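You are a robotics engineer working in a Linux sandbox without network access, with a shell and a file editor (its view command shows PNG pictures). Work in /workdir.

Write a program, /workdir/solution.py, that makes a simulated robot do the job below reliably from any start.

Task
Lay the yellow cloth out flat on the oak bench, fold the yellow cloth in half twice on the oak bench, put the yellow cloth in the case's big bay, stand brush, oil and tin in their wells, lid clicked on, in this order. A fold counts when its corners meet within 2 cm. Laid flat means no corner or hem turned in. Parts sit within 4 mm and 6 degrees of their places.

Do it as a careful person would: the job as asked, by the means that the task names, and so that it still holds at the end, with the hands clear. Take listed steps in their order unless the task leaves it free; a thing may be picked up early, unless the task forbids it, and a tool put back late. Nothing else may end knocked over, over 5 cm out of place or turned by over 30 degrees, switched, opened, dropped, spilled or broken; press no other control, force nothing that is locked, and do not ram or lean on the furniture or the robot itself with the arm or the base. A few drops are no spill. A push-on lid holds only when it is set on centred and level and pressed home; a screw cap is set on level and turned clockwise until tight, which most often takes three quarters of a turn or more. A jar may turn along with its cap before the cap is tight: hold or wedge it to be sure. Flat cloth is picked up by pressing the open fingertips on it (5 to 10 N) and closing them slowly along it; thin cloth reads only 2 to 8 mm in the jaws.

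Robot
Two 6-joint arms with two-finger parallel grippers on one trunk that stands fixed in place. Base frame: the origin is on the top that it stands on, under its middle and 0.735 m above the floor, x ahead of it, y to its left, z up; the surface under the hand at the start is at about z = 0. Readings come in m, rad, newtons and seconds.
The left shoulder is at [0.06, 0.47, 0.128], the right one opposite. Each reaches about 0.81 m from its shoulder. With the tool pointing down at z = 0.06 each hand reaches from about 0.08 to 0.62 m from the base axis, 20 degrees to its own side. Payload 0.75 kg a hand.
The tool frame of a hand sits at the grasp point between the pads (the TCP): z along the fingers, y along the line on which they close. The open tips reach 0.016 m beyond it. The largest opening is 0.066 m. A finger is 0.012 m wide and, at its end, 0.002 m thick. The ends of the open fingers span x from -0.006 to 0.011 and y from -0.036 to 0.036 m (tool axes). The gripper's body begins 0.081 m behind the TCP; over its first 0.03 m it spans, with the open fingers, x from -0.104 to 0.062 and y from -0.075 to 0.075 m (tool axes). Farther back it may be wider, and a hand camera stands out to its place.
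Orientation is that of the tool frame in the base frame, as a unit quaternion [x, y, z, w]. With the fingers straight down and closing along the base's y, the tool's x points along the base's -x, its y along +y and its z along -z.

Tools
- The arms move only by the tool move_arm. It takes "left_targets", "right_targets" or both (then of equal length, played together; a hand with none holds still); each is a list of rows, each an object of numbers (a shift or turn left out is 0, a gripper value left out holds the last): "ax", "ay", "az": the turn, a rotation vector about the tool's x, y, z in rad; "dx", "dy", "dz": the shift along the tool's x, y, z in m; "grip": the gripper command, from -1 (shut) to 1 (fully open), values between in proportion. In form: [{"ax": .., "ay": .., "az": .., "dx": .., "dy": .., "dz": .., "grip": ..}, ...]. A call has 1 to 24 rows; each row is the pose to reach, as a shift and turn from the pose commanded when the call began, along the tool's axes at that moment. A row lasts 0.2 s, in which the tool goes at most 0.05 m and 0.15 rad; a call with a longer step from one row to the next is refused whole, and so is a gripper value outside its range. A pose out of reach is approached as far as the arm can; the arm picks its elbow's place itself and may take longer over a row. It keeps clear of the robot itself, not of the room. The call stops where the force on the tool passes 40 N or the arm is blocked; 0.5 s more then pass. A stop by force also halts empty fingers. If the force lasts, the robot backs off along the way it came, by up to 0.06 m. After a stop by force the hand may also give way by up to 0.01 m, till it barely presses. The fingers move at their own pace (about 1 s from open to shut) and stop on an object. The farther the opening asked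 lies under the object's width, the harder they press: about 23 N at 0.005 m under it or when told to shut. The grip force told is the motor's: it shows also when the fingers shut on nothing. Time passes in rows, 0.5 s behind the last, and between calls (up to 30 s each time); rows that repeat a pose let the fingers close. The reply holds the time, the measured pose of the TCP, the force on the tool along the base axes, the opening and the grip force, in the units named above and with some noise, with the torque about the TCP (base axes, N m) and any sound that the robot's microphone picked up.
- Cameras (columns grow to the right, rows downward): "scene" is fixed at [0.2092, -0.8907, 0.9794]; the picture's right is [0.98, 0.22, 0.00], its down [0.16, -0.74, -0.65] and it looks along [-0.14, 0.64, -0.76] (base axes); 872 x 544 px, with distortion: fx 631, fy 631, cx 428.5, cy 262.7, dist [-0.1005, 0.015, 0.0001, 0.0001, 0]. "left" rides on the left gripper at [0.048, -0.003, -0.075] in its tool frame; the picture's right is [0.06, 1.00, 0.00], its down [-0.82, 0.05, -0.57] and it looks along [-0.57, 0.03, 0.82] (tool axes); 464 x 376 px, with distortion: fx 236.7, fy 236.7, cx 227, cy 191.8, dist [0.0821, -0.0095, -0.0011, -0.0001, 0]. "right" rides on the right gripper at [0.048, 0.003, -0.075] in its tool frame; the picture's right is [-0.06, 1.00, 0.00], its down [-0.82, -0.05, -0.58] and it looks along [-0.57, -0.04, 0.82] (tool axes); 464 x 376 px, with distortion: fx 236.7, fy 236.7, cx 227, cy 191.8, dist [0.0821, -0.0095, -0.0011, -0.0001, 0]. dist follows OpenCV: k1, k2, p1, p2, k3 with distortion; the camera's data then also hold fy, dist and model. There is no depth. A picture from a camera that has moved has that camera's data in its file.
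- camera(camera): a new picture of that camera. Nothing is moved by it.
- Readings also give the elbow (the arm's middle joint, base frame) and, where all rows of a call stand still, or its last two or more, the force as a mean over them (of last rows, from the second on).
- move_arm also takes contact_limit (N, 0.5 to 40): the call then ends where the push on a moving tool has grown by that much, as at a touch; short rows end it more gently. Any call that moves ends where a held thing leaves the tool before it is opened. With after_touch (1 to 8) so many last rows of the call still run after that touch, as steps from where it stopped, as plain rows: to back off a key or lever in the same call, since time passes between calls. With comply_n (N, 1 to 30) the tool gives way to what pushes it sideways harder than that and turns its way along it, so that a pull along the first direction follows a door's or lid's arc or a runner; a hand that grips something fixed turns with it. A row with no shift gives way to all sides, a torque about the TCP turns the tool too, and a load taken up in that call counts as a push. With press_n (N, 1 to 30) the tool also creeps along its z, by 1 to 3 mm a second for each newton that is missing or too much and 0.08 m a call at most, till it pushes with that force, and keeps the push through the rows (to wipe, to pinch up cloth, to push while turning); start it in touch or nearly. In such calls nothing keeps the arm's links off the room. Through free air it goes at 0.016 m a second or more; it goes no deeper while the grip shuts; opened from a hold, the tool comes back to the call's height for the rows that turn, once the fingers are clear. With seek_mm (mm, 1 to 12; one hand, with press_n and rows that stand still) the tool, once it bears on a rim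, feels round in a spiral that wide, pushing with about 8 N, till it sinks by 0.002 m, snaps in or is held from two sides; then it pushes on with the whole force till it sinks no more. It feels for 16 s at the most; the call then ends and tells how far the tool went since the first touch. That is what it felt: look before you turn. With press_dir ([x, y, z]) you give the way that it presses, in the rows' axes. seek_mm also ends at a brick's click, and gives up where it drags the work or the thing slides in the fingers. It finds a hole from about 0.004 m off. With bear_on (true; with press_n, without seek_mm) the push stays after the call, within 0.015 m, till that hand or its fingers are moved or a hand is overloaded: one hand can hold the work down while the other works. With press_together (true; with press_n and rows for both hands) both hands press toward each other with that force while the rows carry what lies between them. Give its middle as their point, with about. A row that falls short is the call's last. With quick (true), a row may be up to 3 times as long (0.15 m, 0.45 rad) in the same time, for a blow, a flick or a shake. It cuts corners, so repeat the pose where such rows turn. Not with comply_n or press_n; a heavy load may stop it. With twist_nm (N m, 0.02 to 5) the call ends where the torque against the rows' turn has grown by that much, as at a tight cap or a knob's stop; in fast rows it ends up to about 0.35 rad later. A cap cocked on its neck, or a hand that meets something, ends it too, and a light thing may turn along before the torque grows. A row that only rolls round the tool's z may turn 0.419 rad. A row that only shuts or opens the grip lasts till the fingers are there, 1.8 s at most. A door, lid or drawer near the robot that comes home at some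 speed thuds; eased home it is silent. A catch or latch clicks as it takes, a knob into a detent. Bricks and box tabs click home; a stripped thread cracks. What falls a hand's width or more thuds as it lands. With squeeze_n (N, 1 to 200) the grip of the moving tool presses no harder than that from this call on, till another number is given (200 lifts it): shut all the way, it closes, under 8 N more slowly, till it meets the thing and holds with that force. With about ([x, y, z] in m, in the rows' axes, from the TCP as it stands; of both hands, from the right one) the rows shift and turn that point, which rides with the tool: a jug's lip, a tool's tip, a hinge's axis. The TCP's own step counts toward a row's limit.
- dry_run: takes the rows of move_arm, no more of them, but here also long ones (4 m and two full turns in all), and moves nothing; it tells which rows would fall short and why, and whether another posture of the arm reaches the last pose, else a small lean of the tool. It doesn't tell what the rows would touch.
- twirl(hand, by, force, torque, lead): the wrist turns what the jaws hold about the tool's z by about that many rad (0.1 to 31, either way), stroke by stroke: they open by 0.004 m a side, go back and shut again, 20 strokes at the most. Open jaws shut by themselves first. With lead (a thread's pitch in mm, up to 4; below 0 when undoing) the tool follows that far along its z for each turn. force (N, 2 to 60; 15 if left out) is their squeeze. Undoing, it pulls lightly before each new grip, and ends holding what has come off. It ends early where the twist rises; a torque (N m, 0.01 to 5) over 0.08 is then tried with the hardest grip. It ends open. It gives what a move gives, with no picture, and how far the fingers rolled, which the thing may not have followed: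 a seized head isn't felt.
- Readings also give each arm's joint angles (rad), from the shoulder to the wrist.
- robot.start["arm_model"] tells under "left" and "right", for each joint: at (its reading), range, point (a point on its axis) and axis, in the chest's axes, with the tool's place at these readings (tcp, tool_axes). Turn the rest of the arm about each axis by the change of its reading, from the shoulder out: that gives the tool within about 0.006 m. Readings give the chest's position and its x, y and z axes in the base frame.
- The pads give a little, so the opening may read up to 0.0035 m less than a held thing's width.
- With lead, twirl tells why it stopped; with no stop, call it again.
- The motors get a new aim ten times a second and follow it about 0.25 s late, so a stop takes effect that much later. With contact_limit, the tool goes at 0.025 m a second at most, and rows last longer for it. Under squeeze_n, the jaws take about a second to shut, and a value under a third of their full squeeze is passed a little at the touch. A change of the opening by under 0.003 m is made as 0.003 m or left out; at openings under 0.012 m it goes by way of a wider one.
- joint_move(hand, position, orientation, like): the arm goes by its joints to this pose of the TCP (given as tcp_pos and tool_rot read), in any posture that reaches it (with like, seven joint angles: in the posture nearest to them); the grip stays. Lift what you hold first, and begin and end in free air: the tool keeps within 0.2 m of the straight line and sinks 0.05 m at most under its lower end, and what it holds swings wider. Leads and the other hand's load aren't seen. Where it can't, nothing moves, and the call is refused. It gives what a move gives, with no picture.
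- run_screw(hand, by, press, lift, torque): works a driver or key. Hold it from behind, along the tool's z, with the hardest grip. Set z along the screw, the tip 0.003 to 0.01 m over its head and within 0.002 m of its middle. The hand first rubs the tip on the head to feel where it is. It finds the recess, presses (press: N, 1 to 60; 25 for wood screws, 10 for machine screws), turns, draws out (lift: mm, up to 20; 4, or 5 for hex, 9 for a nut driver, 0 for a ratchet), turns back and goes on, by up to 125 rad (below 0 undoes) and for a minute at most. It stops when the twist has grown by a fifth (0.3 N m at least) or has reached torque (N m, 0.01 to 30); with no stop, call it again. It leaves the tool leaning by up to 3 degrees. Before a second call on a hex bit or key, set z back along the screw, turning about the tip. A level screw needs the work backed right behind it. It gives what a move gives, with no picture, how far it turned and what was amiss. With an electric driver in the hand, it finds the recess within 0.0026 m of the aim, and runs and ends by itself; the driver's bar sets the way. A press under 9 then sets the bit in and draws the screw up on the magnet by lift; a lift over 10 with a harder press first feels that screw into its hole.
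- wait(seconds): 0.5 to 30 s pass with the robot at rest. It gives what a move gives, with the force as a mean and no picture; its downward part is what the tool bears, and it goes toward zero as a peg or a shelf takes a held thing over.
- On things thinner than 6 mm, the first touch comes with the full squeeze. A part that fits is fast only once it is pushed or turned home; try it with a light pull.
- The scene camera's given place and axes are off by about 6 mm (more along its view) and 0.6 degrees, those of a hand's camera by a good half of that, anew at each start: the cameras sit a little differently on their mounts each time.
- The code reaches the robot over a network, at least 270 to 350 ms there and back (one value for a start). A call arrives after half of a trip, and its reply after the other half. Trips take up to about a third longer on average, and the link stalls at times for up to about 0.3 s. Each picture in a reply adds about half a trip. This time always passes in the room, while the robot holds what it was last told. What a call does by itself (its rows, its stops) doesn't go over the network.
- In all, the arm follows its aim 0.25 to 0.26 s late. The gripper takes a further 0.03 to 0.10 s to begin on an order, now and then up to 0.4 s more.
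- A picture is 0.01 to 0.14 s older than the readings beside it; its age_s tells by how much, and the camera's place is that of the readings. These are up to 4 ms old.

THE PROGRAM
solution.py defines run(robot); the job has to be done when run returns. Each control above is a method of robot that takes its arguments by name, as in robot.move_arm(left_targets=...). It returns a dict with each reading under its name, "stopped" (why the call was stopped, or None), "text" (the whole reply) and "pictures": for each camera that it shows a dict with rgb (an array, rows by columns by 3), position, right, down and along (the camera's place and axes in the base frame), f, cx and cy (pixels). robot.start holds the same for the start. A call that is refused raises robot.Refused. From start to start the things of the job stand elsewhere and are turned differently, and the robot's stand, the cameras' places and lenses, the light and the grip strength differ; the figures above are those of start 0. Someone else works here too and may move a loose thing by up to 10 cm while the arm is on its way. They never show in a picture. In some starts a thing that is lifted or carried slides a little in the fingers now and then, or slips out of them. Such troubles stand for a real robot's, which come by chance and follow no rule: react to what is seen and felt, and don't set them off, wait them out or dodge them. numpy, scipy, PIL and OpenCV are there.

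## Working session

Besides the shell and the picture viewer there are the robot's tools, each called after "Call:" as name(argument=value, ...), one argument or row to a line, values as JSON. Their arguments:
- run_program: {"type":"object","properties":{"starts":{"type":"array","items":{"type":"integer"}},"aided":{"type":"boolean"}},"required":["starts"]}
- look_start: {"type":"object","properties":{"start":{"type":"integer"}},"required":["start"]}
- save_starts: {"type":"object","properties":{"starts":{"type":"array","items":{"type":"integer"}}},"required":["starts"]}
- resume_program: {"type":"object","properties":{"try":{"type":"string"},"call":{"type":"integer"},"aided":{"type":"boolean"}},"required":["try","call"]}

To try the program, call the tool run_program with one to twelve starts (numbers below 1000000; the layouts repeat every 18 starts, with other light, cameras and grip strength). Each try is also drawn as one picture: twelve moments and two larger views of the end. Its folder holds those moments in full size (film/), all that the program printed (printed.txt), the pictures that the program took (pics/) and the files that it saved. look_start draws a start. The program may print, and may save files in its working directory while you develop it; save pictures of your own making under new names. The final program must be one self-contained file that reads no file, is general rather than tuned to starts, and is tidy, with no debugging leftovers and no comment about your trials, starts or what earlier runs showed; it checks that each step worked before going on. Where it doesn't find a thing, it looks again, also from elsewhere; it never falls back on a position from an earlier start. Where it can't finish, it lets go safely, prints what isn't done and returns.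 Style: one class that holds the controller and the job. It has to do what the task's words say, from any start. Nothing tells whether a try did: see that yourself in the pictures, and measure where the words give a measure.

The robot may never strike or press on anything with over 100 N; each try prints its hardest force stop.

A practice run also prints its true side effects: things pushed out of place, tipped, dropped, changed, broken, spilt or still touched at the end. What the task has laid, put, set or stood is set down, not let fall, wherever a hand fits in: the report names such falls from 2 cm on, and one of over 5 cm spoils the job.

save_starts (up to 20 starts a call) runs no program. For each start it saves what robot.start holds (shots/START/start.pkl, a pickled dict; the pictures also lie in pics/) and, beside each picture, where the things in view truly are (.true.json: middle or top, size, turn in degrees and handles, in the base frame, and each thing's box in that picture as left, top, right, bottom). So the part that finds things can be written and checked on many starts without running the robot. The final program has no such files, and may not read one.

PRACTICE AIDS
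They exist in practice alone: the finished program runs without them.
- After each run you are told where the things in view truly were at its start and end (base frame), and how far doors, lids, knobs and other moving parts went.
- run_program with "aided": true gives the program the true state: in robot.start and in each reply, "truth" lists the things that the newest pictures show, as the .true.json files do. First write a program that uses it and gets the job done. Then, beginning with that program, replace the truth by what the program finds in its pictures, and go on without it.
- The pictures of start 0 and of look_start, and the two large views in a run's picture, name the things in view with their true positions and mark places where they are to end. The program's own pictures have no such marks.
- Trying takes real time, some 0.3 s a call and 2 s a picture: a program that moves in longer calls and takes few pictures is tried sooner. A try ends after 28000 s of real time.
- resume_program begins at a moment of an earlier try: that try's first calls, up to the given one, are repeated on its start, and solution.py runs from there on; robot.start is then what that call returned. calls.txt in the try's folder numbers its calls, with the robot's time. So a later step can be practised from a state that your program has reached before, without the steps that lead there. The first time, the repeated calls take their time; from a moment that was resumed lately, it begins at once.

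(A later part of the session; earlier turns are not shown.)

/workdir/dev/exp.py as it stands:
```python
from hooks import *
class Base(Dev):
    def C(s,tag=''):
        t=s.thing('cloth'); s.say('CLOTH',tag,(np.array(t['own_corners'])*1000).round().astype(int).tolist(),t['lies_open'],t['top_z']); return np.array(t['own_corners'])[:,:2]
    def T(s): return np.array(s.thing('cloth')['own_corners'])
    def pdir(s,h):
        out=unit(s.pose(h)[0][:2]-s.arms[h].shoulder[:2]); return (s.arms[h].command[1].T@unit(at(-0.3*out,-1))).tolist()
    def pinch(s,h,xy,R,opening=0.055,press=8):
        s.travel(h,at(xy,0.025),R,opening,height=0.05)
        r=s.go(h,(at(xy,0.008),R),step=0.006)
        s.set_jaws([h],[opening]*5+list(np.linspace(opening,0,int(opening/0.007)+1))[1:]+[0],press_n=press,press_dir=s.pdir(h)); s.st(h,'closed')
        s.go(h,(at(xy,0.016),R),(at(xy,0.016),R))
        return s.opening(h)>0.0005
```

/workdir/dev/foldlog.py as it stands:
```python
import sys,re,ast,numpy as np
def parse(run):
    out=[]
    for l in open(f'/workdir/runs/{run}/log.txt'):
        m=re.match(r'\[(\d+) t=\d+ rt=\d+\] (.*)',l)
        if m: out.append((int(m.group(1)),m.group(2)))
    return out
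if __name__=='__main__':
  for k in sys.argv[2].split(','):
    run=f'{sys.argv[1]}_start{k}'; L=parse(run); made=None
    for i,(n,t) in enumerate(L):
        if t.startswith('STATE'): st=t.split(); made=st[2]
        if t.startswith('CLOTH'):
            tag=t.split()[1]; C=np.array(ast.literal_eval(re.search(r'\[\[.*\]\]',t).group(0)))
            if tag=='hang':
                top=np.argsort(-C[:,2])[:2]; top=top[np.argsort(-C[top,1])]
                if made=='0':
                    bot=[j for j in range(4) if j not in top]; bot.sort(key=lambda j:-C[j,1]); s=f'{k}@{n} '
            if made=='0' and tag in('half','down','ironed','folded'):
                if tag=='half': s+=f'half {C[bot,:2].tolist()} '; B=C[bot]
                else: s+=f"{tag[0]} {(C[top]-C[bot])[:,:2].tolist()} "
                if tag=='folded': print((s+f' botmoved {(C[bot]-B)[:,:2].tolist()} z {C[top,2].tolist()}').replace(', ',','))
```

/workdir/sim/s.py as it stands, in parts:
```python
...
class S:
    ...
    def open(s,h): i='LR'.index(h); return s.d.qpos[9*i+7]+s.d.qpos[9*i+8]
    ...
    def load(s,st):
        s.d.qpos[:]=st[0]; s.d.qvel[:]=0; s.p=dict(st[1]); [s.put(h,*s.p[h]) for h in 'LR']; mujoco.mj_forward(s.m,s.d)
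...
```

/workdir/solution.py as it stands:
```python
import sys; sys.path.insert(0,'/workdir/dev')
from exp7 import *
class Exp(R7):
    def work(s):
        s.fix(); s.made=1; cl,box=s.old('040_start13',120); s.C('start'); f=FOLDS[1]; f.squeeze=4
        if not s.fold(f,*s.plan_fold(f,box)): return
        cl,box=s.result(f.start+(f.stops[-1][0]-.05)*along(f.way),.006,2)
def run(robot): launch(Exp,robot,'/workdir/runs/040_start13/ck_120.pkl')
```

```bash
cd /workdir/dev; cat hooks.py exp5.py exp6.py exp7.py; sed -n 1,200p exp4.py
```

```text
import sys,time,pickle,copy,traceback,os; sys.path.insert(0,'/workdir/dev')
from job import *
import job as J
np.set_printoptions(precision=4, suppress=True, linewidth=170)
class Dev(Job):
    """logging wrapper: log.txt, log.pkl (views), checkpoints ck_<call>.pkl"""
    def __init__(s,robot,resume=None):
        if resume:
            s.__dict__.update(pickle.load(open(resume,'rb'))); s.robot=robot
            if 'left_tcp_pos' in robot.start: s.reading=robot.start
        else:
            s.n=0; s.truth=robot.start.get('truth'); s.start0=robot.start; Job.__init__(s,robot)
        s.views=[]; s.t0=time.time(); s.f=open('log.txt','w',buffering=1); s.tag=''
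    def say(s,*a): print(f"[{s.n} t={s.reading['clock']:.0f} rt={time.time()-s.t0:.0f}]",*a,file=s.f)
    def note(s,*a): s.say(*a)
    def call(s,control,**k):
        s.n+=1; r=Job.call(s,control,**k)
        if r.get('truth'): s.truth=r['truth']
        if control!='camera':
            ex=[l[:150] for l in r['text'].split('\n') if l and not l.startswith(('left_','right_','chest','clock','stops so far','left joints','right joints'))]
            if ex: s.say('   !',ex)
        return r
    def thing(s,name):
        for t in s.truth or []:
            if t['name'].endswith(name): return t
    def look(s,camera):
        v=Job.look(s,camera); cl=s.thing('cloth')
        e={k:x for k,x in v.__dict__.items() if k in('camera','dist','lens','given','angles','opening','pos','rot','tool')}
        e.update(png=cv2.imencode('.png',v.rgb)[1],tag=s.tag or sys._getframe(1).f_code.co_name,truth=s.truth,n=s.n); s.views.append(e)
        s.say(f'  pic {len(s.views)-1} {camera} {e["tag"]}',(cl['own_corners'],cl['lies_open']) if cl else ''); s.tag=''
        return v
    def pic(s,camera,tag=''): s.tag=tag or '-'; return s.look(camera)
    def st(s,h,tag=''):
        r=s.reading; p=s.pose(h)[0]; s.say(tag,h,p,'off',((p-s.arms[h].goal[0])*1e3).round(1),'F',r[h+'_force'],'open',r[h+'_opening'],r[h+'_grip_force'])
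    def cal(s):
        """cached calibration"""
        import hashlib
        key=hashlib.md5(np.round(s.start0['pictures']['scene']['position'],4).tobytes()+np.round(s.start0['left_tcp_pos'],2).tobytes()).hexdigest()[:8]
        f=f'/workdir/cache/{key}.pkl'
        if os.path.exists(f):
            s.__dict__.update(pickle.load(open(f,'rb')))
            for h in HANDS: s.sync(h)
            s.park(*HANDS)
        else:
            s.calibrate()
            s.say([(x.view.camera[0],len(x.points),round(float(np.sqrt(np.mean(s.misfit(x,s.case,None)**2))),1)) for x in s.sightings if x.thing=='case'])
            for x in s.sightings:
                for k in ('rgb','light','redness','yellowness','case_red','robot'): x.view.__dict__.pop(k,None)
            pickle.dump({k:getattr(s,k) for k in ('errors','case','wood','sightings')},open(f,'wb'))
            s.park(*HANDS)
        s.say('case',s.case); [s.say(k,(v*1e3).round(0)) for k,v in s.errors.items()]
    def state(s):
        d={k:v for k,v in s.__dict__.items() if k not in('robot','views','f','t0')}
        return d
    def ck(s,tag=''):
        pickle.dump(s.state(),open(f'ck_{s.n}.pkl','wb')); s.say('CHECKPOINT',tag,s.n)
    def finish(s):
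        d=s.state(); d['sightings']=[]
        pickle.dump(dict(views=s.views,state=d),open('log.pkl','wb')); s.say('END')
def launch(cls,robot,resume=None):
    s=cls(robot,resume)
    try: s.work()
    except Exception: traceback.print_exc(file=s.f); print(traceback.format_exc().strip().split("\n")[-1][:100])
    finally: s.finish()
class Off(Job):
    """offline replay of logged views"""
    def __init__(s,run):
        L=pickle.load(open(f'/workdir/runs/{run}/log.pkl','rb')); s.__dict__.update(L['state']); s.L=L['views']
    def note(s,*a): print(*a)
    def view(s,i,relocate=True):
        e=s.L[i]; v=SimpleNamespace(**e); v.rgb=cv2.imdecode(e['png'],1)
        if relocate: s.locate(v,s.errors[v.camera])
        s.colour(v); return v
    def thing(s,name,i=None):
        for e in (s.L if i is None else [s.L[i]]):
            for t in e['truth'] or []:
                if t['name'].endswith(name): return t
from exp4 import *
class P(M):
    def tt(s,plan,tag):
        name=plan.name
        try: t=s.tr(name)
        except Exception: return s.say('no truth',name)
        f=at(t['centre'],t['foot_top_z'][0]); line=f'{tag} {name} true {mm(f)} tilt {t["tilt"]} model {mm(s.held_foot(plan))} open {s.opening(plan.hand)} F {s.reading[plan.hand+"_force"]}'
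        c=s.thing('care case')
        if c and f[1]<-.15:
            cs=np.r_[c['centre'][:2],np.radians(c['yaw']+90)]
            if name=='lid' and s.thing('wax tin'): g=np.array(s.thing('wax tin')['centre'])
            else: g=s.from_case([*WELLS[name if name!='lid' else 'tin'][:2],0],cs)
            line+=f' OFF {mm((f-g)[:2])} case {mm(cs[:2])},{c["yaw"]}'
        s.say(line)
    def rel(s,plan,foot,seen):
        if foot is None or seen is None or not s.truth: return
        try:
            t=s.tr(plan.name); c=s.thing('care case'); cs=np.r_[c['centre'][:2],np.radians(c['yaw']+90)]
            g=np.array(s.tr('tin')['centre']) if plan.name=='lid' else s.from_case([*WELLS[plan.name][:2],0],cs)
            e=((foot-seen)-(np.array(t['centre'])-g))[:2]; f=-unit(plan.last[:2,0])
            s.say('REL',plan.name,'measured-true fwd %.1f left %.1f'%(e@f*1e3,cross(f,e)*1e3),'dz',mm(foot[2]-t['foot_top_z'][0]),'tilt',t['tilt'])
        except Exception as x: s.say('rel?',repr(x))
    def things(s):
        for n in THINGS:
            t=s.thing(FULL[n]); s.say('  final',n,t and (mm(t['centre']),t['tilt'],t['foot_top_z']),'model',mm(s.feet.get(n,np.zeros(3))))
from exp5 import *
class Q(N):
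    def fix(s):
        for k,v in dict(floor=dict.fromkeys(HANDS,0.),chance=np.random.default_rng(0),heard='',missed=[],heap=None,retry=False).items(): s.__dict__.setdefault(k,v)
    def result(s,spot,z,tag):
        cl=s.survey_cloth(np.array(spot),z); box=s.fit_box(cl); s.state_log(cl,box,s.count_folds(cl,box),tag); return cl,box
from exp6 import *
class R7(Q):
    def reseat(s,box,push):
        rear,front,inner=(box.corners[np.argmax(box.corners@w)] for w in ([1,1],[1,-1],[-1,-1]))
        fw=unit(front-rear); ins=unit(inner-front); yaw=heading(-ins)
        s.say('reseat',mm(rear),mm(front),mm(norm(front-rear)))
        def P(zl,zr,d):
            return {'left':(at(rear+.018*ins+(.005+d)*fw,zl),hand_down(yaw,.2*fw),0.),'right':(at(front+.025*ins+.004*fw,zr),hand_down(yaw,-.2*fw),0.)}
        A=P(.04,.04,0)
        for h in HANDS: s.travel(h,*A[h][:2],0.,height=.08)
        s.settle(*HANDS)
        s.move_pair(P(.012,.012,0),P(.000,-.001,0),P(.000,-.001,0),step=.006,free=False); s.roll_log(HANDS,'pressed')
        for d in push:
            s.move_pair(P(.000,-.001,d),step=.003,free=False); s.roll_log(HANDS,'pushed')
        s.move_pair(P(.02,.02,d),P(.07,.07,d),step=.01); s.gaps('reseated')
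    def gather(s, fold, middle, line):
        above = s.fold_poses(fold, middle, line, 0.04)
        s.make_room("right", above["left"])
        for hand, (tip, rotation) in above.items(): s.travel(hand, tip, rotation, RIDGE_OPENING, height=0.09)
        s.settle(*HANDS, within=0.002)
        s.move_pair(s.fold_poses(fold, middle, line, 0.007 + PRESSED_LAYER * fold.layers), step=0.008)
        down = np.mean([-s.pose(hand)[1][2] for hand in HANDS], axis=0) * [1, 0, 1]
        s.set_jaws(HANDS, [RIDGE_OPENING] * 18, press_n=fold.press, press_dir=unit(down).tolist(), comply_n=1)
        s.C('level')
        def shot(tag):
            s.roll_log(HANDS,tag)
            for h in HANDS: s.pic(h,'z'+tag)
        s.set_jaws(HANDS,[0.014]); shot('14')
        for hand in HANDS: s.arms[hand].command = s.read_tool(hand)
        P={h:s.pose(h) for h in HANDS}
        for k in range(3):
            s.move({h:[(P[h][0]+.004*UP,P[h][1])] for h in HANDS},step=.004,free=False)
            for hand in HANDS: s.sync(hand)
            if s.pose('left')[0][2]>P['left'][0][2]+.001: break
        s.roll_log(HANDS,'free')
        s.set_jaws(HANDS,[0.]*2,squeeze_n=fold.squeeze); shot('shut')
        s.move({h:[(P[h][0]+.04*UP,P[h][1])] for h in HANDS},step=.008); shot('raised')
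        return True
from exp import *
import re
def here(): return int(re.search(r'start(\d+)',os.getcwd()).group(1)) if 'start' in os.getcwd() else -1
FULL={'brush':'brush','oil':'bottle','tin':'wax tin','lid':'lid'}
mm=lambda a:np.round(np.asarray(a)*1e3).astype(int).tolist()
class M(Dev):
    C=Base.C; T=Base.T
    def __init__(s,*a):
        Dev.__init__(s,*a); s.maps=[]; s.i0=0
    def gaps(s,tag):
        T=s.T(); s.C(tag); s.say('GAPS',tag,[(i,j,int(norm(T[i]-T[j])*1e3)) for i,j in combinations(range(4),2) if norm(T[i]-T[j])<0.12])
    def roll_log(s,hands,tag):
        for h in hands:
            t,r=s.pose(h); s.say('ROLL',tag,h,(t*1e3).round(1),'rise %.0f'%(r[2,1]*1e3),'Fz',s.reading[h+'_force'][2],'T %.2f'%(np.array(s.reading[h+'_wrist_torque'])@r[:,0]),s.opening(h))
        s.C(tag)
    def survey_cloth(s,*a,**k):
        s.i0=len(s.views); return Dev.survey_cloth(s,*a,**k)
    def state_log(s,cl,b,seen,made):
        s.gaps('survey'); s.say('STATE seen',seen,'made',made,'area',round(cl.area,4),'open',s.thing('cloth')['lies_open'],b and (mm(b.sides),mm(b.bulge),mm(b.blunt),b.points.round(1).tolist()))
        s.maps.append(dict(views=range(s.i0,len(s.views)),tips=None,truth=s.T(),tag=f'{seen}')); s.made=made; s.ck('survey')
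    def tr(s,name):
        t=s.thing(FULL[name])
        if t: s.__dict__.setdefault('last',{})[name]=t
        return s.last[name]
    def tt(s,name,hand,goal=None):
        t=s.tr(name); f=at(t['centre'],t['foot_top_z'][0]); tip,R=s.pose(hand)
        s.say('   TRUE',name,(f*1e3).round(),'tilt',t['tilt'],'model-true',((tip+R@s.held-f)*1e3).round(1),'' if goal is None else ('true-goal',((f-goal)*1e3).round(1)))
    def true_feet(s):
        for n in THINGS:
            try: t=s.tr(n); s.feet[n]=at(t['centre'],0)
            except Exception: s.say('no truth',n)
class N(M):
    def old(s,run,n):
        o=Off(run); m=[m for m in o.maps if o.L[m['views'][-1]]['n']==n][0]
        cl=s.map_cloth([o.view(i) for i in m['views']],0.003+LAYER*(s.made or 0)); return cl,s.fit_box(cl)
    def slow_pinch(s,hand,bite,force=8,stages=(0.0,.3,.55,.8,1.0)):
        s.travel(hand, at(bite.spot, 0.0) - 0.06 * bite.rotation[:, 2], bite.rotation, OPEN, height=0.09)
        s.aim_bite(bite, s.sight_tip(hand,bite), bite.layers)
        spot, rotation, opening = bite.spot, bite.rotation, bite.opening
        s.go(hand, *[(at(spot, z), rotation, opening) for z in (0.035, 0.006 + LAYER * bite.layers)], step=0.008)
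        last=0
        for st in stages:
            position, axes = s.arms[hand].command
            shares=np.zeros(4) if st==0 else np.linspace(last,st,4)[1:]
            s.send({hand: [(position + (share-last) * at(bite.grip - spot, 0.0), axes, (1 - share) * opening) for share in shares]}, press_n=force, press_dir=s.press_way(hand),bear_on=True)
            last=st; s.st(hand,f'stage {st}'); s.C(); s.pic(hand,f'{st}')
        for z in (0.025,0.06,0.12):
            s.go(hand,(at(bite.grip+0.3*(z-.025)*along(bite.inward),z),rotation),step=0.02); s.C(f'z{z}'); s.pic(hand,f'z{z}')
    def edge_trial(s,hand,point,inward,sense,opening=0.06,outside=0.008,roll=0.06,force=8,pics=True,lift=0.09):
        tip=cloth_tip(np.array(point),inward,2,False,opening); tip.outside=outside
        b=s.plan_bite(hand,tip,sense); s.make_room(other(hand),(at(b.spot,.05),b.rotation))
        s.travel(hand, at(b.spot, 0.06), b.rotation, OPEN, height=0.09)
        s.aim_bite(b, s.sight_tip(hand,b), 2)
        R=hand_down(b.yaw,b.tilt*along(b.yaw)+roll*along(inward)); s.C('before')
        s.go(hand, *[(at(b.spot, z), R, opening) for z in (0.035, 0.008)], step=0.008)
        position, axes = s.arms[hand].command
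        shares = np.r_[np.zeros(4), np.linspace(0, 1, int(opening / 0.007) + 1), np.ones(3)]
        s.send({hand: [(position + share * at(b.grip - b.spot, 0.0), axes, (1 - share) * opening) for share in shares]}, press_n=force, press_dir=s.press_way(hand))
        s.st(hand,f'closed tilt {b.tilt} grip {mm(b.grip)}'); s.C('closed'); pics and s.pic(hand,'closed')
        g=s.pose(hand)[0][:2]
        s.go(hand,(at(g,0.025),R),(at(g+0.025*along(inward),lift),R),step=0.015); s.C('up'); s.pic(hand,'up')
        s.go(hand,(at(g,0.025),R),(at(g,0.01),R),step=0.015)
        s.go(hand,(at(g-0.012*along(inward),0.01),R,0.024),(at(g-0.02*along(inward),0.02),R,0.024),(at(g-0.04*along(inward),0.035),R,0.024),(at(g-0.04*along(inward),0.06),R,OPEN),step=0.006); s.C('released')
        pics and s.pic(hand,'rel')
    def watch(s,target,tip=(.37,.0,.07),hand='left'):
        tip=np.array(tip); best=max(((min(s.slack(hand,tip,R),.3)-.1*abs(d),R) for d in (0,.3,-.3,.6,-.6) for R in [hand_viewing(tip,np.array(target),heading(np.array(target)-tip)+np.pi+d)]),key=lambda e:e[0])
        best2=max(((min(s.slack(hand,tip,R),.3)-.1*abs(d),R) for d in (0,.3,-.3,.6,-.6) for R in [hand_viewing(tip,np.array(target),heading(np.array(target)-tip)+d)]),key=lambda e:e[0])
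        R=best2[1] if best2[0]>0.03 else best[1]
        s.travel(hand,tip,R,OPEN,height=.1)
    def roll_pinch(s,hand,b,h,cap=0.015,force=8,stages=((0,.0),(0,.3),(.3,.6),(.6,1.)),eye='left'):
        s.travel(hand, at(b.spot, 0.06), b.rotation, OPEN, height=0.09)
        s.aim_bite(b, s.sight_tip(hand,b), b.layers); w=b.opening
        def P(share):
            roll=h/np.clip((1-share)*w,cap,w-b.outside-.006)
            return at(b.spot+share*(b.grip-b.spot),0), hand_down(b.yaw,b.tilt*along(b.yaw)+roll*along(b.inward))
        s.go(hand, *[(at(b.spot, z), P(0)[1], w) for z in (0.035, 0.011)], step=0.008)
        for a,e in stages:
            position, axes = s.arms[hand].command; t0,R0=P(a)
            shares=np.r_[np.zeros(4*(a==0)),np.linspace(a,e,int((e-a)*w/.006)+2)[1:],np.ones(4*(e==1))]
            rows=[(position+(t-R@TIP)-(t0-R0@TIP),R@R0.T@axes,(1-k)*w) for k in shares for t,R in [P(k)]]
            s.send({hand:rows},press_n=force,press_dir=s.press_way(hand),**({'bear_on':True} if e<1 else {}))
            s.st(hand,f'stage {e}'); eye and s.pic(eye,f'{e}'); s.pic(hand,f'{e}')
        s.go(hand,(at(b.grip,0.02),b.rotation),(at(b.grip+0.01*along(b.inward),0.055),b.rotation),step=0.012); s.st(hand,'up'); s.C('up'); eye and s.pic(eye,'up'); s.pic(hand,'up')
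```

```bash
cd /workdir/dev; python3 - <<'E'
import pickle
for r in ['057_start13','063_start13','056_start13']:
    L=pickle.load(open(f'/workdir/runs/{r}/log.pkl','rb'))
    for t in L['state']['truth']:
        if 'cloth' in t['name']: print(r,t)
E
ls /workdir/runs/057_start13; cat exp.py | head -60; tail -30 /workdir/runs/057_start13/log.txt | cut -c1-260
```

```text
057_start13 {'name': 'yellow cloth', 'centre': [0.269, 0.18, 0.004], 'corners': [[0.201, 0.094, 0.001], [0.348, 0.111, 0.003], [0.325, 0.275, 0.001], [0.177, 0.239, 0.015]], 'top_z': 0.025, 'own_corners': [[0.348, 0.111, 0.003], [0.352, 0.131, 0.007], [0.353, 0.126, 0.001], [0.35, 0.116, 0.004]], 'lies_open': 0.27}
063_start13 {'name': 'yellow cloth', 'centre': [0.268, -0.014, 0.006], 'corners': [[0.335, -0.101, 0.001], [0.345, 0.068, 0.001], [0.186, 0.055, 0.005], [0.187, -0.081, 0.022]], 'top_z': 0.022, 'own_corners': [[0.345, 0.068, 0.001], [0.348, 0.04, 0.001], [0.346, 0.042, 0.004], [0.325, 0.07, 0.002]], 'lies_open': 0.27}
056_start13 {'name': 'yellow cloth', 'centre': [0.262, 0.192, 0.005], 'corners': [[0.186, 0.114, 0.001], [0.336, 0.116, 0.015], [0.325, 0.283, 0.001], [0.176, 0.256, 0.0]], 'top_z': 0.024, 'own_corners': [[0.336, 0.116, 0.015], [0.349, 0.142, 0.004], [0.342, 0.131, 0.001], [0.31, 0.121, 0.014]], 'lies_open': 0.27}
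calls.txt
ck_149.pkl
film
film.png
log.pkl
log.txt
pics
printed.txt
solution.py
from hooks import *
class Base(Dev):
    def C(s,tag=''):
        t=s.thing('cloth'); s.say('CLOTH',tag,(np.array(t['own_corners'])*1000).round().astype(int).tolist(),t['lies_open'],t['top_z']); return np.array(t['own_corners'])[:,:2]
    def T(s): return np.array(s.thing('cloth')['own_corners'])
    def pdir(s,h):
        out=unit(s.pose(h)[0][:2]-s.arms[h].shoulder[:2]); return (s.arms[h].command[1].T@unit(at(-0.3*out,-1))).tolist()
    def pinch(s,h,xy,R,opening=0.055,press=8):
        s.travel(h,at(xy,0.025),R,opening,height=0.05)
        r=s.go(h,(at(xy,0.008),R),step=0.006)
        s.set_jaws([h],[opening]*5+list(np.linspace(opening,0,int(opening/0.007)+1))[1:]+[0],press_n=press,press_dir=s.pdir(h)); s.st(h,'closed')
        s.go(h,(at(xy,0.016),R),(at(xy,0.016),R))
        return s.opening(h)>0.0005
[125 t=274 rt=32] ROLL pressed [289.1  95.6   4.3] rise -23.5 F [-1.7, 1.0, 23.1] T 0.9 0.0631 [-97, -83, 219, 214]
[126 t=276 rt=40] ROLL comply [288.9  96.3   4.1] rise -20.0 F [6.2, -9.1, 24.3] T 0.93 0.0622 [-97, -83, 219, 214]
[127 t=278 rt=47] ROLL comply [286.8  99.6   3.9] rise -8.1 F [6.8, -11.4, 22.9] T 0.52 0.0619 [-95, -81, 220, 214]
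[128 t=281 rt=58] ROLL closing [283.9 106.4   3.6] rise -4.2 F [4.3, -6.2, 22.8] T -0.28 0.0483 [-78, -64, 219, 213]
[129 t=284 rt=74] ROLL closing [280.  115.3   3.6] rise -2.6 F [6.7, -11.7, 22.5] T 0.09 0.0307 [-57, -43, 220, 213]
[130 t=286 rt=90]    ! ['stopped in row 5 (left hand): the held thing left the tool; the commanded pose is now the measured one']
[130 t=286 rt=90] ROLL closing [276.3 122.1   4.2] rise -0.5 F [-2.5, 3.8, -0.2] T -0.21 0.0139 [-46, -32, 221, 214]
[131 t=290 rt=109] ROLL closing [277.9 118.4   4. ] rise -61.2 F [6.1, -10.6, 21.2] T 0.2 0.0024 [-47, -30, 217, 217]
[132 t=291 rt=116]  left [0.2844 0.1051 0.0117] off [ -5.8   9.  -13.3] F [-5.9, 7.8, -0.7] open 0.0022 33.1
[133 t=293 rt=124] CLOTH z0.06 [[348, -23, 1], [353, -5, 4], [337, 213, 3], [339, 216, 1]] 0.39 0.07
[134 t=293 rt=127]   pic 0 right z0.06 ([[0.348, -0.022, 0.001], [0.354, -0.004, 0.004], [0.338, 0.212, 0.003], [0.339, 0.215, 0.001]], 0.38)
[135 t=296 rt=136] CLOTH z0.11 [[352, 14, 1], [357, 35, 1], [351, 133, 2], [353, 135, 1]] 0.24 0.122
[136 t=296 rt=138]   pic 1 right z0.11 ([[0.352, 0.014, 0.001], [0.357, 0.035, 0.001], [0.351, 0.133, 0.002], [0.353, 0.135, 0.001]], 0.24)
[137 t=298 rt=148] CLOTH z0.16 [[348, 14, 15], [356, 0, 37], [359, 32, 27], [349, 13, 16]] 0.08 0.173
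[138 t=298 rt=150]   pic 2 right z0.16 ([[0.347, 0.006, 0.015], [0.354, -0.009, 0.039], [0.357, 0.019, 0.025], [0.348, 0.004, 0.017]], 0.09)
[139 t=301 rt=162] CLOTH lay [[347, 74, 1], [350, 86, 8], [352, 97, 1], [349, 80, 2]] 0.1 0.142
[140 t=301 rt=165]   pic 3 right lay ([[0.347, 0.074, 0.001], [0.35, 0.086, 0.008], [0.352, 0.097, 0.001], [0.349, 0.08, 0.002]], 0.1)
[141 t=305 rt=180] CLOTH lay [[348, 100, 3], [351, 117, 8], [354, 115, 1], [350, 104, 3]] 0.18 0.093
[142 t=305 rt=182]   pic 4 right lay ([[0.348, 0.1, 0.003], [0.351, 0.117, 0.008], [0.354, 0.115, 0.001], [0.35, 0.104, 0.003]], 0.18)
[143 t=308 rt=194] CLOTH lay [[348, 111, 3], [352, 127, 8], [353, 126, 1], [350, 116, 3]] 0.25 0.038
[144 t=308 rt=196]   pic 5 right lay ([[0.348, 0.111, 0.003], [0.352, 0.127, 0.008], [0.353, 0.126, 0.001], [0.349, 0.116, 0.003]], 0.25)
[145 t=312 rt=209] CLOTH rel [[348, 111, 3], [352, 131, 7], [353, 126, 1], [350, 116, 4]] 0.27 0.025
[146 t=312 rt=211]   pic 6 right rel ([[0.348, 0.111, 0.003], [0.352, 0.131, 0.007], [0.353, 0.126, 0.001], [0.35, 0.116, 0.004]], 0.27)
[147 t=312 rt=213]   pic 7 scene survey_cloth ([[0.348, 0.111, 0.003], [0.352, 0.131, 0.007], [0.353, 0.126, 0.001], [0.35, 0.116, 0.004]], 0.27)
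[149 t=317 rt=218]   pic 8 left look_down ([[0.348, 0.111, 0.003], [0.352, 0.131, 0.007], [0.353, 0.126, 0.001], [0.35, 0.116, 0.004]], 0.27)
[149 t=317 rt=219] CLOTH survey [[348, 111, 3], [352, 131, 7], [353, 126, 1], [350, 116, 4]] 0.27 0.025
[149 t=317 rt=219] GAPS survey [(0, 1, 20), (0, 2, 15), (0, 3, 5), (1, 2, 7), (1, 3, 15), (2, 3, 10)]
[149 t=317 rt=219] STATE seen 2 made 2 area 0.025 open 0.27 ([157, 157, 164, 158], 4, [3, 8, 10, 3], [1.9, 2.1, 2.2, 2.0])
[149 t=317 rt=219] CHECKPOINT survey 149
[149 t=317 rt=219] END
```

```bash
cd /workdir/runs; for d in 052_start*; do echo $d $(grep -m1 "CHECKPOINT cleared" $d/log.txt | cut -d']' -f1) $(tail -1 $d/log.txt); done; grep -h "STATE\|GAPS survey" 052_start3/log.txt | cut -c1-200 | head -40; cd ../dev; cat sc.py summ.py | head -70
```

```text
052_start1 [100 t=169 rt=224 [577 t=1316 rt=2737] END
052_start11 [102 t=182 rt=228 [563 t=1294 rt=2628] END
052_start12 [75 t=128 rt=171 [498 t=1131 rt=2888] END
052_start13 [80 t=139 rt=190 [542 t=1266 rt=3405] END
052_start14 [66 t=117 rt=149 [549 t=1258 rt=2675] END
052_start2 [70 t=134 rt=173 [529 t=1236 rt=3029] END
052_start3 [60 t=109 rt=152 [296 t=590 rt=1248] END
052_start4 [96 t=170 rt=214 [578 t=1331 rt=3280] END
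052_start5 [74 t=131 rt=177 [541 t=1220 rt=2626] END
052_start6 [68 t=118 rt=164 [549 t=1282 rt=3074] END
[65 t=116 rt=164] GAPS survey [(0, 1, 92)]
[65 t=116 rt=164] STATE seen None made None area 0.0258 open 0.28 ([120, 114, 227, 274], 26, [5, 6, 3, 53], [2.3, 2.3, 2.3, 2.0])
[74 t=128 rt=181] GAPS survey [(0, 1, 92)]
[74 t=128 rt=181] STATE seen None made None area 0.0258 open 0.28 ([120, 128, 214, 260], 26, [2, 5, 6, 43], [2.2, 2.4, 2.5, 2.0])
[111 t=219 rt=415] GAPS survey []
[111 t=219 rt=415] STATE seen None made None area 0.0832 open 0.84 ([320, 325, 308, 221], 12, [5, 18, 2, 22], [2.7, 1.8, 1.8, 3.1])
[149 t=308 rt=625] GAPS survey []
[149 t=308 rt=625] STATE seen 0 made None area 0.0981 open 0.98 ([317, 322, 308, 311], 7, [14, 4, 4, 6], [2.3, 1.8, 1.9, 1.8])
[185 t=388 rt=813] GAPS survey [(0, 3, 5), (1, 2, 21)]
[185 t=388 rt=813] STATE seen 1 made 1 area 0.0484 open 0.51 ([316, 154, 315, 155], 6, [1, 8, 7, 8], [1.7, 1.8, 2.3, 1.8])
[218 t=465 rt=1078] GAPS survey [(0, 1, 24), (0, 2, 12), (0, 3, 5), (1, 2, 22), (1, 3, 26), (2, 3, 15)]
[218 t=465 rt=1078] STATE seen 2 made 2 area 0.0256 open 0.27 ([157, 173, 161, 157], 10, [6, 10, 12, 3], [2.1, 2.1, 1.8, 1.9])
[227 t=479 rt=1098] GAPS survey [(0, 1, 24), (0, 2, 12), (0, 3, 5), (1, 2, 22), (1, 3, 26), (2, 3, 15)]
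[227 t=479 rt=1098] STATE seen 2 made 2 area 0.0257 open 0.27 ([158, 174, 160, 157], 10, [6, 10, 12, 2], [2.1, 2.1, 1.8, 1.9])
[236 t=494 rt=1120] GAPS survey [(0, 1, 24), (0, 2, 12), (0, 3, 5), (1, 2, 22), (1, 3, 26), (2, 3, 15)]
[236 t=494 rt=1120] STATE seen 2 made 2 area 0.0257 open 0.27 ([158, 174, 160, 157], 10, [6, 10, 12, 2], [2.1, 2.2, 1.8, 1.9])
[245 t=508 rt=1141] GAPS survey [(0, 1, 24), (0, 2, 12), (0, 3, 5), (1, 2, 22), (1, 3, 26), (2, 3, 15)]
[245 t=508 rt=1141] STATE seen 2 made 2 area 0.0257 open 0.27 ([157, 173, 160, 157], 10, [6, 9, 12, 2], [2.1, 2.1, 1.8, 1.9])
[254 t=522 rt=1161] GAPS survey [(0, 1, 24), (0, 2, 12), (0, 3, 5), (1, 2, 22), (1, 3, 26), (2, 3, 15)]
[254 t=522 rt=1161] STATE seen 2 made 2 area 0.0256 open 0.27 ([158, 173, 160, 157], 10, [6, 10, 11, 2], [2.1, 2.2, 1.7, 1.9])
[263 t=536 rt=1179] GAPS survey [(0, 1, 24), (0, 2, 12), (0, 3, 5), (1, 2, 22), (1, 3, 26), (2, 3, 15)]
[263 t=536 rt=1179] STATE seen 2 made 2 area 0.0257 open 0.27 ([158, 174, 160, 157], 10, [6, 10, 11, 2], [2.1, 2.1, 1.7, 1.9])
[272 t=551 rt=1199] GAPS survey [(0, 1, 24), (0, 2, 12), (0, 3, 5), (1, 2, 22), (1, 3, 26), (2, 3, 15)]
[272 t=551 rt=1199] STATE seen 2 made 2 area 0.0257 open 0.27 ([157, 174, 161, 157], 10, [6, 10, 11, 2], [2.1, 2.1, 1.7, 1.9])
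[281 t=566 rt=1217] GAPS survey [(0, 1, 24), (0, 2, 12), (0, 3, 5), (1, 2, 22), (1, 3, 26), (2, 3, 15)]
[281 t=566 rt=1217] STATE seen 2 made 2 area 0.0257 open 0.27 ([158, 173, 160, 157], 10, [6, 10, 11, 2], [2.1, 2.1, 1.8, 1.9])
[290 t=580 rt=1236] GAPS survey [(0, 1, 24), (0, 2, 12), (0, 3, 5), (1, 2, 22), (1, 3, 26), (2, 3, 15)]
[290 t=580 rt=1236] STATE seen 2 made 2 area 0.0257 open 0.27 ([158, 174, 160, 157], 10, [6, 10, 12, 2], [2.1, 2.1, 1.8, 1.9])
from hooks import *
from mont import mont
# sc.py run:lo:hi[:tagprefix],... cols w [span] : crops round the cloth from any camera
ims=[]; span=float(sys.argv[4]) if len(sys.argv)>4 else .42
for a in sys.argv[1].split(','):
    run,lo,hi,*tag=a.split(':'); o=Off(run)
    for i,e in enumerate(o.L):
        if int(lo)<=e['n']<=int(hi) and (not tag or any(e['tag'].startswith(t) for t in tag[0].split('+'))):
            v=o.view(i); cl=o.thing('cloth',i); c=np.array(cl['centre']); c[2]=cl['top_z']/2; u=project(v,c)
            if not in_picture(v,u): continue
            n=int(min(376,span*v.lens[0,0]/norm(c-v.pos))); k=400/n
            im=cv2.resize(cv2.getRectSubPix(v.rgb[...,::-1].copy(),(n,n),tuple(map(float,u))),(400,400),interpolation=cv2.INTER_CUBIC); im=cv2.convertScaleAbs(im,alpha=1.15)
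            for j,q in enumerate((project(v,cl['own_corners'])-u)*k+200):
                if np.abs(q).max()<2000: q=q.astype(int).tolist(); cv2.circle(im,q,2,(255,0,0),1); cv2.putText(im,str(j),(q[0]+4,q[1]-4),0,.45,(255,0,0),1)
            ims.append((im,f"{run[9:]}@{e['n']} {v.camera[0]} {v.tag}"))
cv2.imwrite('/workdir/tmp/a.png',mont(ims,int(sys.argv[2]),int(sys.argv[3])))
import sys,re,ast,numpy as np
from foldlog import parse
from itertools import combinations
def summ(run):
    out=''
    for n,t in parse(run):
        if t.startswith('CLOTH'):
            C=np.array(ast.literal_eval(re.search(r'\[\[.*\]\]',t).group(0)))
            d=sorted(int(np.linalg.norm(a-b)) for a,b in combinations(C,2))
            if ' span ' in t: out+=f' span{float(t.split()[2])*1e3:.0f}'
            tag=t.split()[1]
            if tag in('hang','half','raised','in'): out+=' '+tag
            if tag in('folded','bay'): out+=f' {tag}{d[:2] if d[2]>120 else [d[-1]]}'
        if t.startswith('STATE'):
            w=t.split(); m=re.search(r'\(\[(.*?)\], (\d+), \[(.*?)\]',t)
            out+=f"\n @{n} {w[2][0]}/{w[4][0]} {float(w[8])*100:.0f}% "+(f"[{m[1]}]b{m[2]} [{m[3]}]".replace(', ',',') if m and float(w[8])>.9 or m and w[4]!='None' else '')+' >'
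        if t.startswith('pinch') and 'False' in t: out+=' miss'+t.split()[1][0].upper()
        if t.startswith('sighted') and 'None' in t: out+=' nosight'
        if t.startswith('left behind') and float(t.split()[-1])>.3: out+=' LB'+t.split()[2][0]+t.split()[-1][:4]
        if ' ! ' in ' '+t and 'heard' not in t: out+=' !'+t.strip()[4:34]
        if t.startswith('tight'): out+=' tight'
    return out
if __name__=='__main__':
    for k in sys.argv[2].split(','): print('==',k,summ(f'{sys.argv[1]}_start{k}'))
```

```bash
cd /workdir/dev; cat /workdir/runs/057_start13/solution.py | head -70; cat /workdir/runs/059_start13/solution.py | head; grep -h "CLOTH\|GAPS" /workdir/runs/059_start13/log.txt | cut -c1-200; python3 pics.py 2>&1 | tail -3; cat pics.py
```

```text
import sys; sys.path.insert(0,'/workdir/dev')
from exp6 import *
class Exp(Q):
    def work(s):
        s.fix(); cl,box=s.old('040_start13',120); s.C('start')
        mid=box.corners.mean(0); sides=np.roll(box.corners,-1,0)-box.corners; e=unit(sides[box.sides.argmax()]); e*=np.sign(e[1])
        h='left'; yaw=heading(e)-np.pi/2; R=hand_down(yaw); p=mid+.025*along(yaw)
        s.park('right'); s.watch(at(mid+.03*e,.04),tip=(.44,-.08,.13),hand='right')
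        s.travel(h,at(p,.05),R,.064,height=.09)
        def show(tag):
            t,r=s.pose(h); T=s.T(); s.say('ROLL',tag,(t*1e3).round(1),'rise %.1f'%(r[2,1]*1e3),'F',s.reading[h+'_force'],'T',s.reading[h+'_wrist_torque'][0],s.opening(h),mm(T[:,:2]@e))
        s.go(h,*[(at(p,z),R,.064) for z in (.035,.009)],step=.008); show('free')
        O=dict(press_n=20,bear_on=True)
        s.set_jaws([h],[.064]*7,press_dir=s.press_way(h),**O); show('pressed')
        for k in range(2): s.set_jaws([h],[.064]*6,press_dir=s.press_way(h),comply_n=1,**O); show('comply')
        W=np.linspace(.064,0,17)
        for k in range(4): s.set_jaws([h],list(W[4*k+1:4*k+5])+[W[4*k+4]]*(2 if k<3 else 5),press_dir=s.press_way(h),comply_n=1,**O); show('closing')
        s.sync(h) if 0 else 0
        s.go(h,*[(at(p,.025),R)]*3); s.st(h)
        for u,z in ((0,.06),(-.02,.11),(-.07,.16)):
            s.go(h,(at(p+u*e,z),R),step=.015); s.C(f'z{z}'); s.pic('right',f'z{z}')
        for part in (((-.05,.15),(.01,.13)),((.06,.11),(.1,.08)),((.13,.045),(.15,.014))):
            s.go(h,*[(at(p+u*e,z),R) for u,z in part],step=.012); s.C('lay'); s.pic('right','lay')
        s.go(h,*[(at(p+u*e,z),R,.016) for u,z in ((.15,.014),(.15,.014),(.165,.018),(.185,.025),(.19,.06))],step=.008); s.C('rel'); s.pic('right','rel')
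        s.result(p+.1*e,.007,2)
def run(robot): launch(Exp,robot,'/workdir/runs/040_start13/ck_120.pkl')
import sys; sys.path.insert(0,'/workdir/dev')
from exp6 import *
class Exp(Q):
    def work(s):
        s.fix(); s.made=0; cl,box=s.old('040_start13',87); s.C('start')
        for k,f in enumerate(FOLDS):
            p=s.plan_fold(f,box)
            if not p or not s.fold(f,p): return
            cl,box=s.result(f.start+0.235*along(f.way),.004+.002*k,k+1)
def run(robot): launch(Exp,robot,'/workdir/runs/040_start13/ck_87.pkl')
[87 t=190 rt=1] CLOTH start [[193, -110, 1], [503, -99, 9], [493, 204, 5], [182, 202, 5]] 0.98 0.009
[93 t=207 rt=32] CLOTH level [[196, -112, 1], [503, -99, 9], [492, 204, 5], [183, 201, 5]] 0.98 0.009
[94 t=217 rt=77] CLOTH closed [[231, -115, 1], [475, -98, 9], [456, 210, 5], [213, 199, 5]] 0.8 0.027
[97 t=221 rt=96] CLOTH raised [[229, -113, 1], [469, -97, 9], [449, 209, 5], [214, 200, 5]] 0.77 0.053
[98 t=224 rt=107] CLOTH up [[340, -108, 40], [364, -83, 33], [353, 198, 46], [291, 198, 50]] 0.13 0.189
[98 t=224 rt=107] GAPS up [(0, 1, 35), (2, 3, 62)]
[102 t=230 rt=136] CLOTH hang [[483, -113, 43], [521, -78, 47], [508, 185, 43], [464, 194, 47]] 0.11 0.189
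[102 t=230 rt=136] GAPS hang [(0, 1, 51), (2, 3, 45)]
[104 t=233 rt=146] CLOTH lay [[486, -112, 2], [525, -84, 6], [509, 187, 5], [463, 196, 10]] 0.11 0.151
[105 t=236 rt=164] CLOTH lay [[423, -113, 1], [427, -110, 6], [432, 194, 5], [426, 198, 1]] 0.3 0.106
[106 t=239 rt=178] CLOTH lay [[375, -114, 1], [377, -110, 11], [381, 195, 5], [376, 199, 1]] 0.37 0.083
[107 t=241 rt=189] CLOTH lay [[338, -116, 1], [340, -112, 12], [346, 195, 6], [339, 200, 1]] 0.41 0.055
[108 t=242 rt=198] CLOTH lay [[320, -116, 1], [324, -112, 11], [329, 195, 6], [321, 200, 1]] 0.44 0.037
[108 t=242 rt=198] CLOTH down [[320, -116, 1], [324, -112, 11], [329, 195, 6], [321, 200, 1]] 0.44 0.037
[109 t=246 rt=214] CLOTH folded [[322, -117, 1], [327, -113, 12], [328, 192, 6], [322, 198, 1]] 0.48 0.023
[109 t=246 rt=214] GAPS folded [(0, 1, 12), (2, 3, 9)]
[115 t=258 rt=236] CLOTH survey [[322, -117, 1], [327, -113, 12], [328, 192, 6], [322, 198, 1]] 0.48 0.023
[115 t=258 rt=236] GAPS survey [(0, 1, 12), (2, 3, 9)]
[118 t=269 rt=262] CLOTH level [[322, -117, 1], [327, -114, 12], [330, 187, 6], [324, 194, 1]] 0.48 0.023
[119 t=284 rt=328] CLOTH closed [[320, -99, 1], [335, -75, 11], [314, 162, 5], [306, 167, 1]] 0.38 0.056
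[121 t=287 rt=340] CLOTH raised [[321, -97, 1], [337, -65, 11], [310, 165, 5], [301, 170, 1]] 0.38 0.061
[122 t=290 rt=355] CLOTH up [[301, 37, 16], [294, 26, 35], [322, 53, 43], [274, 39, 26]] 0.11 0.192
[122 t=290 rt=355] GAPS up [(0, 1, 23), (0, 2, 37), (0, 3, 28), (1, 2, 39), (1, 3, 25), (2, 3, 52)]
[124 t=294 rt=373] CLOTH hang [[314, 219, 27], [287, 209, 40], [330, 247, 50], [286, 222, 31]] 0.1 0.196
[124 t=294 rt=373] GAPS hang [(0, 1, 31), (0, 2, 39), (0, 3, 28), (1, 2, 58), (1, 3, 15), (2, 3, 54)]
[126 t=296 rt=382] CLOTH lay [[315, 218, 4], [287, 210, 17], [330, 247, 27], [287, 222, 8]] 0.1 0.173
[127 t=300 rt=396] CLOTH lay [[322, 171, 1], [288, 155, 1], [345, 148, 4], [292, 175, 2]] 0.14 0.126
[128 t=302 rt=410] CLOTH lay [[337, 116, 1], [302, 103, 1], [358, 90, 5], [307, 122, 2]] 0.18 0.101
[129 t=304 rt=420] CLOTH lay [[337, 90, 1], [304, 78, 1], [360, 64, 5], [307, 94, 2]] 0.2 0.081
[130 t=305 rt=431] CLOTH lay [[334, 74, 1], [303, 63, 1], [359, 48, 5], [304, 77, 2]] 0.22 0.067
[130 t=305 rt=431] CLOTH down [[334, 74, 1], [303, 63, 1], [359, 48, 5], [304, 77, 2]] 0.22 0.067
[131 t=309 rt=449] CLOTH folded [[333, 75, 1], [302, 63, 1], [359, 49, 5], [303, 77, 2]] 0.25 0.059
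[131 t=309 rt=449] GAPS folded [(0, 1, 33), (0, 2, 36), (0, 3, 30), (1, 2, 58), (1, 3, 14), (2, 3, 62)]
[134 t=314 rt=460] CLOTH survey [[333, 75, 1], [302, 63, 1], [359, 49, 5], [303, 77, 2]] 0.25 0.059
[134 t=314 rt=460] GAPS survey [(0, 1, 33), (0, 2, 36), (0, 3, 30), (1, 2, 58), (1, 3, 14), (2, 3, 62)]
    for a in sys.argv[1].split(','):
             ~~~~~~~~^^^
IndexError: list index out of range
from hooks import *
from mont import mont
# pics.py run:lo:hi[:tag],... cols w
ims=[]
for a in sys.argv[1].split(','):
    run,lo,hi,*tag=a.split(':'); o=Off(run)
    for i,e in enumerate(o.L):
        if int(lo)<=e['n']<=int(hi) and e['camera']!='scene' and (not tag or e['tag'].startswith(tag[0])):
            v=o.view(i); im=cv2.convertScaleAbs(v.rgb[...,::-1].copy(),alpha=1.2); cl=o.thing('cloth',i)
            for k,(u,w) in enumerate(project(v,cl['own_corners']) if cl else []):
                if abs(u)<2000 and abs(w)<2000: cv2.circle(im,(int(u),int(w)),3,(255,0,0),1); cv2.putText(im,str(k),(int(u)+4,int(w)-4),0,.4,(255,0,0),1)
            im=np.ascontiguousarray(im[::-1,::-1]) if len(sys.argv)>4 else im; ims.append((im,f"{run[9:]}@{e['n']} {v.camera[0]} {v.tag}"))
cv2.imwrite('/workdir/tmp/a.png',mont(ims,int(sys.argv[2]),int(sys.argv[3])))
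```

```bash
cd /workdir/runs; for r in 056 063 065 066; do echo == $r; grep -h "CLOTH" ${r}_start13/log.txt | cut -d']' -f2- | cut -c8-120; done
```

```text
== 056
start [[350, -64, 1], [354, -50, 6], [319, 250, 8], [330, 246, 1]] 0.5 0.017
pressed [[350, -65, 1], [355, -52, 6], [320, 248, 8], [330, 244, 1]] 0.5 0.017
closed [[350, -47, 1], [361, -22, 4], [326, 224, 8], [332, 225, 1]] 0.44 0.037
z0.06 [[345, -27, 1], [357, 0, 4], [331, 221, 3], [336, 220, 1]] 0.41 0.064
z0.11 [[346, 17, 1], [359, 47, 2], [344, 156, 2], [347, 153, 1]] 0.25 0.119
z0.16 [[338, 50, 11], [348, 31, 37], [348, 63, 22], [336, 52, 13]] 0.08 0.173
lay [[331, 58, 9], [347, 77, 15], [344, 107, 5], [315, 80, 5]] 0.17 0.107
lay [[336, 116, 15], [349, 137, 7], [342, 132, 1], [309, 121, 13]] 0.25 0.038
rel [[336, 116, 15], [349, 142, 4], [342, 131, 1], [310, 121, 14]] 0.27 0.024
survey [[336, 116, 15], [349, 142, 4], [342, 131, 1], [310, 121, 14]] 0.27 0.024
== 063
start [[350, -64, 1], [354, -50, 6], [319, 250, 8], [330, 246, 1]] 0.5 0.017
over [[350, -64, 1], [354, -50, 6], [319, 250, 8], [330, 246, 1]] 0.5 0.017
level [[346, -66, 1], [351, -52, 6], [330, 247, 3], [338, 241, 1]] 0.49 0.017
closed [[341, -50, 1], [351, -32, 4], [351, 207, 3], [344, 218, 1]] 0.41 0.023
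closed [[341, -50, 1], [351, -32, 4], [351, 207, 3], [344, 218, 1]] 0.41 0.023
raised [[348, -44, 1], [356, -25, 4], [341, 211, 3], [333, 222, 1]] 0.41 0.036
up [[346, 99, 22], [341, 65, 46], [343, 124, 53], [322, 104, 20]] 0.09 0.183
hang [[344, 166, 27], [347, 153, 51], [348, 195, 65], [323, 176, 30]] 0.08 0.187
lay [[345, 178, 1], [350, 157, 10], [355, 212, 27], [333, 199, 1]] 0.11 0.146
lay [[340, 154, 1], [342, 126, 1], [348, 126, 3], [329, 157, 2]] 0.16 0.11
lay [[339, 115, 1], [341, 87, 1], [348, 87, 5], [328, 118, 1]] 0.2 0.085
lay [[345, 83, 1], [347, 56, 1], [353, 56, 3], [334, 86, 2]] 0.22 0.054
lay [[346, 67, 1], [348, 40, 1], [351, 40, 3], [330, 70, 2]] 0.23 0.032
down [[346, 67, 1], [348, 40, 1], [351, 40, 3], [330, 70, 2]] 0.23 0.032
folded [[345, 68, 1], [348, 40, 1], [346, 42, 4], [325, 70, 2]] 0.27 0.022
survey [[345, 68, 1], [348, 40, 1], [346, 42, 4], [325, 70, 2]] 0.27 0.022
== 065
start [[350, -64, 1], [354, -50, 6], [319, 250, 8], [330, 246, 1]] 0.5 0.017
over [[350, -64, 1], [354, -50, 6], [319, 250, 8], [330, 246, 1]] 0.5 0.017
level [[348, -65, 1], [353, -51, 6], [328, 248, 3], [337, 242, 1]] 0.49 0.017
closed [[344, -47, 1], [353, -28, 4], [344, 210, 3], [340, 218, 1]] 0.4 0.025
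raised [[355, -39, 1], [362, -19, 4], [333, 213, 3], [328, 222, 1]] 0.41 0.036
up [[347, 89, 22], [346, 78, 44], [345, 116, 50], [327, 94, 21]] 0.08 0.18
hang [[345, 174, 22], [350, 162, 46], [349, 195, 59], [322, 178, 21]] 0.08 0.178
lay [[346, 168, 1], [349, 150, 15], [354, 197, 27], [329, 182, 1]] 0.1 0.145
lay [[344, 155, 1], [340, 125, 1], [347, 132, 3], [326, 161, 1]] 0.17 0.108
lay [[345, 120, 1], [341, 91, 1], [348, 97, 4], [327, 125, 1]] 0.2 0.082
lay [[349, 87, 1], [345, 59, 1], [351, 64, 4], [330, 92, 1]] 0.22 0.052
lay [[345, 74, 1], [343, 46, 1], [348, 50, 3], [325, 78, 1]] 0.24 0.031
down [[345, 74, 1], [343, 46, 1], [348, 50, 3], [325, 78, 1]] 0.24 0.031
folded [[342, 73, 1], [341, 45, 1], [344, 40, 3], [316, 73, 2]] 0.27 0.027
survey [[342, 73, 1], [341, 45, 1], [344, 40, 3], [316, 73, 2]] 0.27 0.027
pressed [[343, 72, 0], [341, 45, 1], [346, 39, 4], [316, 73, 1]] 0.27 0.026
pushed [[343, 63, 0], [341, 45, 1], [346, 36, 10], [318, 67, 1]] 0.27 0.026
pushed [[343, 53, 0], [341, 39, 1], [347, 34, 16], [319, 59, 1]] 0.26 0.026
pushed [[342, 46, 1], [340, 32, 1], [347, 31, 21], [318, 53, 1]] 0.26 0.025
reseated [[341, 71, 1], [341, 44, 1], [346, 37, 5], [315, 71, 2]] 0.27 0.026
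survey [[341, 71, 1], [341, 44, 1], [346, 37, 5], [315, 71, 2]] 0.27 0.026
== 066
start [[350, -64, 1], [354, -50, 6], [319, 250, 8], [330, 246, 1]] 0.5 0.017
level [[349, -65, 1], [353, -51, 6], [327, 248, 3], [336, 242, 1]] 0.49 0.017
14 [[344, -50, 1], [353, -33, 4], [337, 222, 3], [340, 220, 1]] 0.42 0.027
free [[345, -51, 1], [353, -34, 4], [337, 222, 3], [340, 221, 1]] 0.42 0.028
shut [[347, -48, 1], [356, -30, 4], [338, 215, 3], [331, 225, 1]] 0.42 0.025
raised [[352, -35, 1], [360, -15, 5], [341, 203, 2], [335, 214, 1]] 0.39 0.059
up [[348, 99, 25], [341, 57, 49], [333, 119, 38], [323, 102, 20]] 0.08 0.181
hang [[344, 167, 24], [349, 156, 48], [329, 194, 36], [319, 177, 21]] 0.07 0.182
lay [[349, 163, 1], [349, 136, 19], [336, 188, 6], [329, 178, 1]] 0.1 0.146
lay [[347, 155, 1], [348, 117, 1], [334, 153, 4], [327, 163, 1]] 0.17 0.109
lay [[348, 110, 1], [363, 68, 1], [335, 107, 4], [329, 117, 1]] 0.21 0.081
lay [[352, 76, 1], [367, 38, 1], [339, 72, 3], [333, 83, 1]] 0.23 0.052
lay [[348, 69, 1], [366, 32, 1], [335, 63, 4], [328, 74, 1]] 0.25 0.031
down [[348, 69, 1], [366, 32, 1], [335, 63, 4], [328, 74, 1]] 0.25 0.031
folded [[347, 69, 1], [366, 32, 1], [330, 62, 4], [325, 73, 1]] 0.29 0.023
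survey [[347, 69, 1], [366, 32, 1], [330, 62, 4], [325, 73, 1]] 0.29 0.023
```

```bash
cd /workdir/dev; python3 sc.py 057_start13:130:150,063_start13:135:170 4 380 0.3
```

```text
(no output)
```

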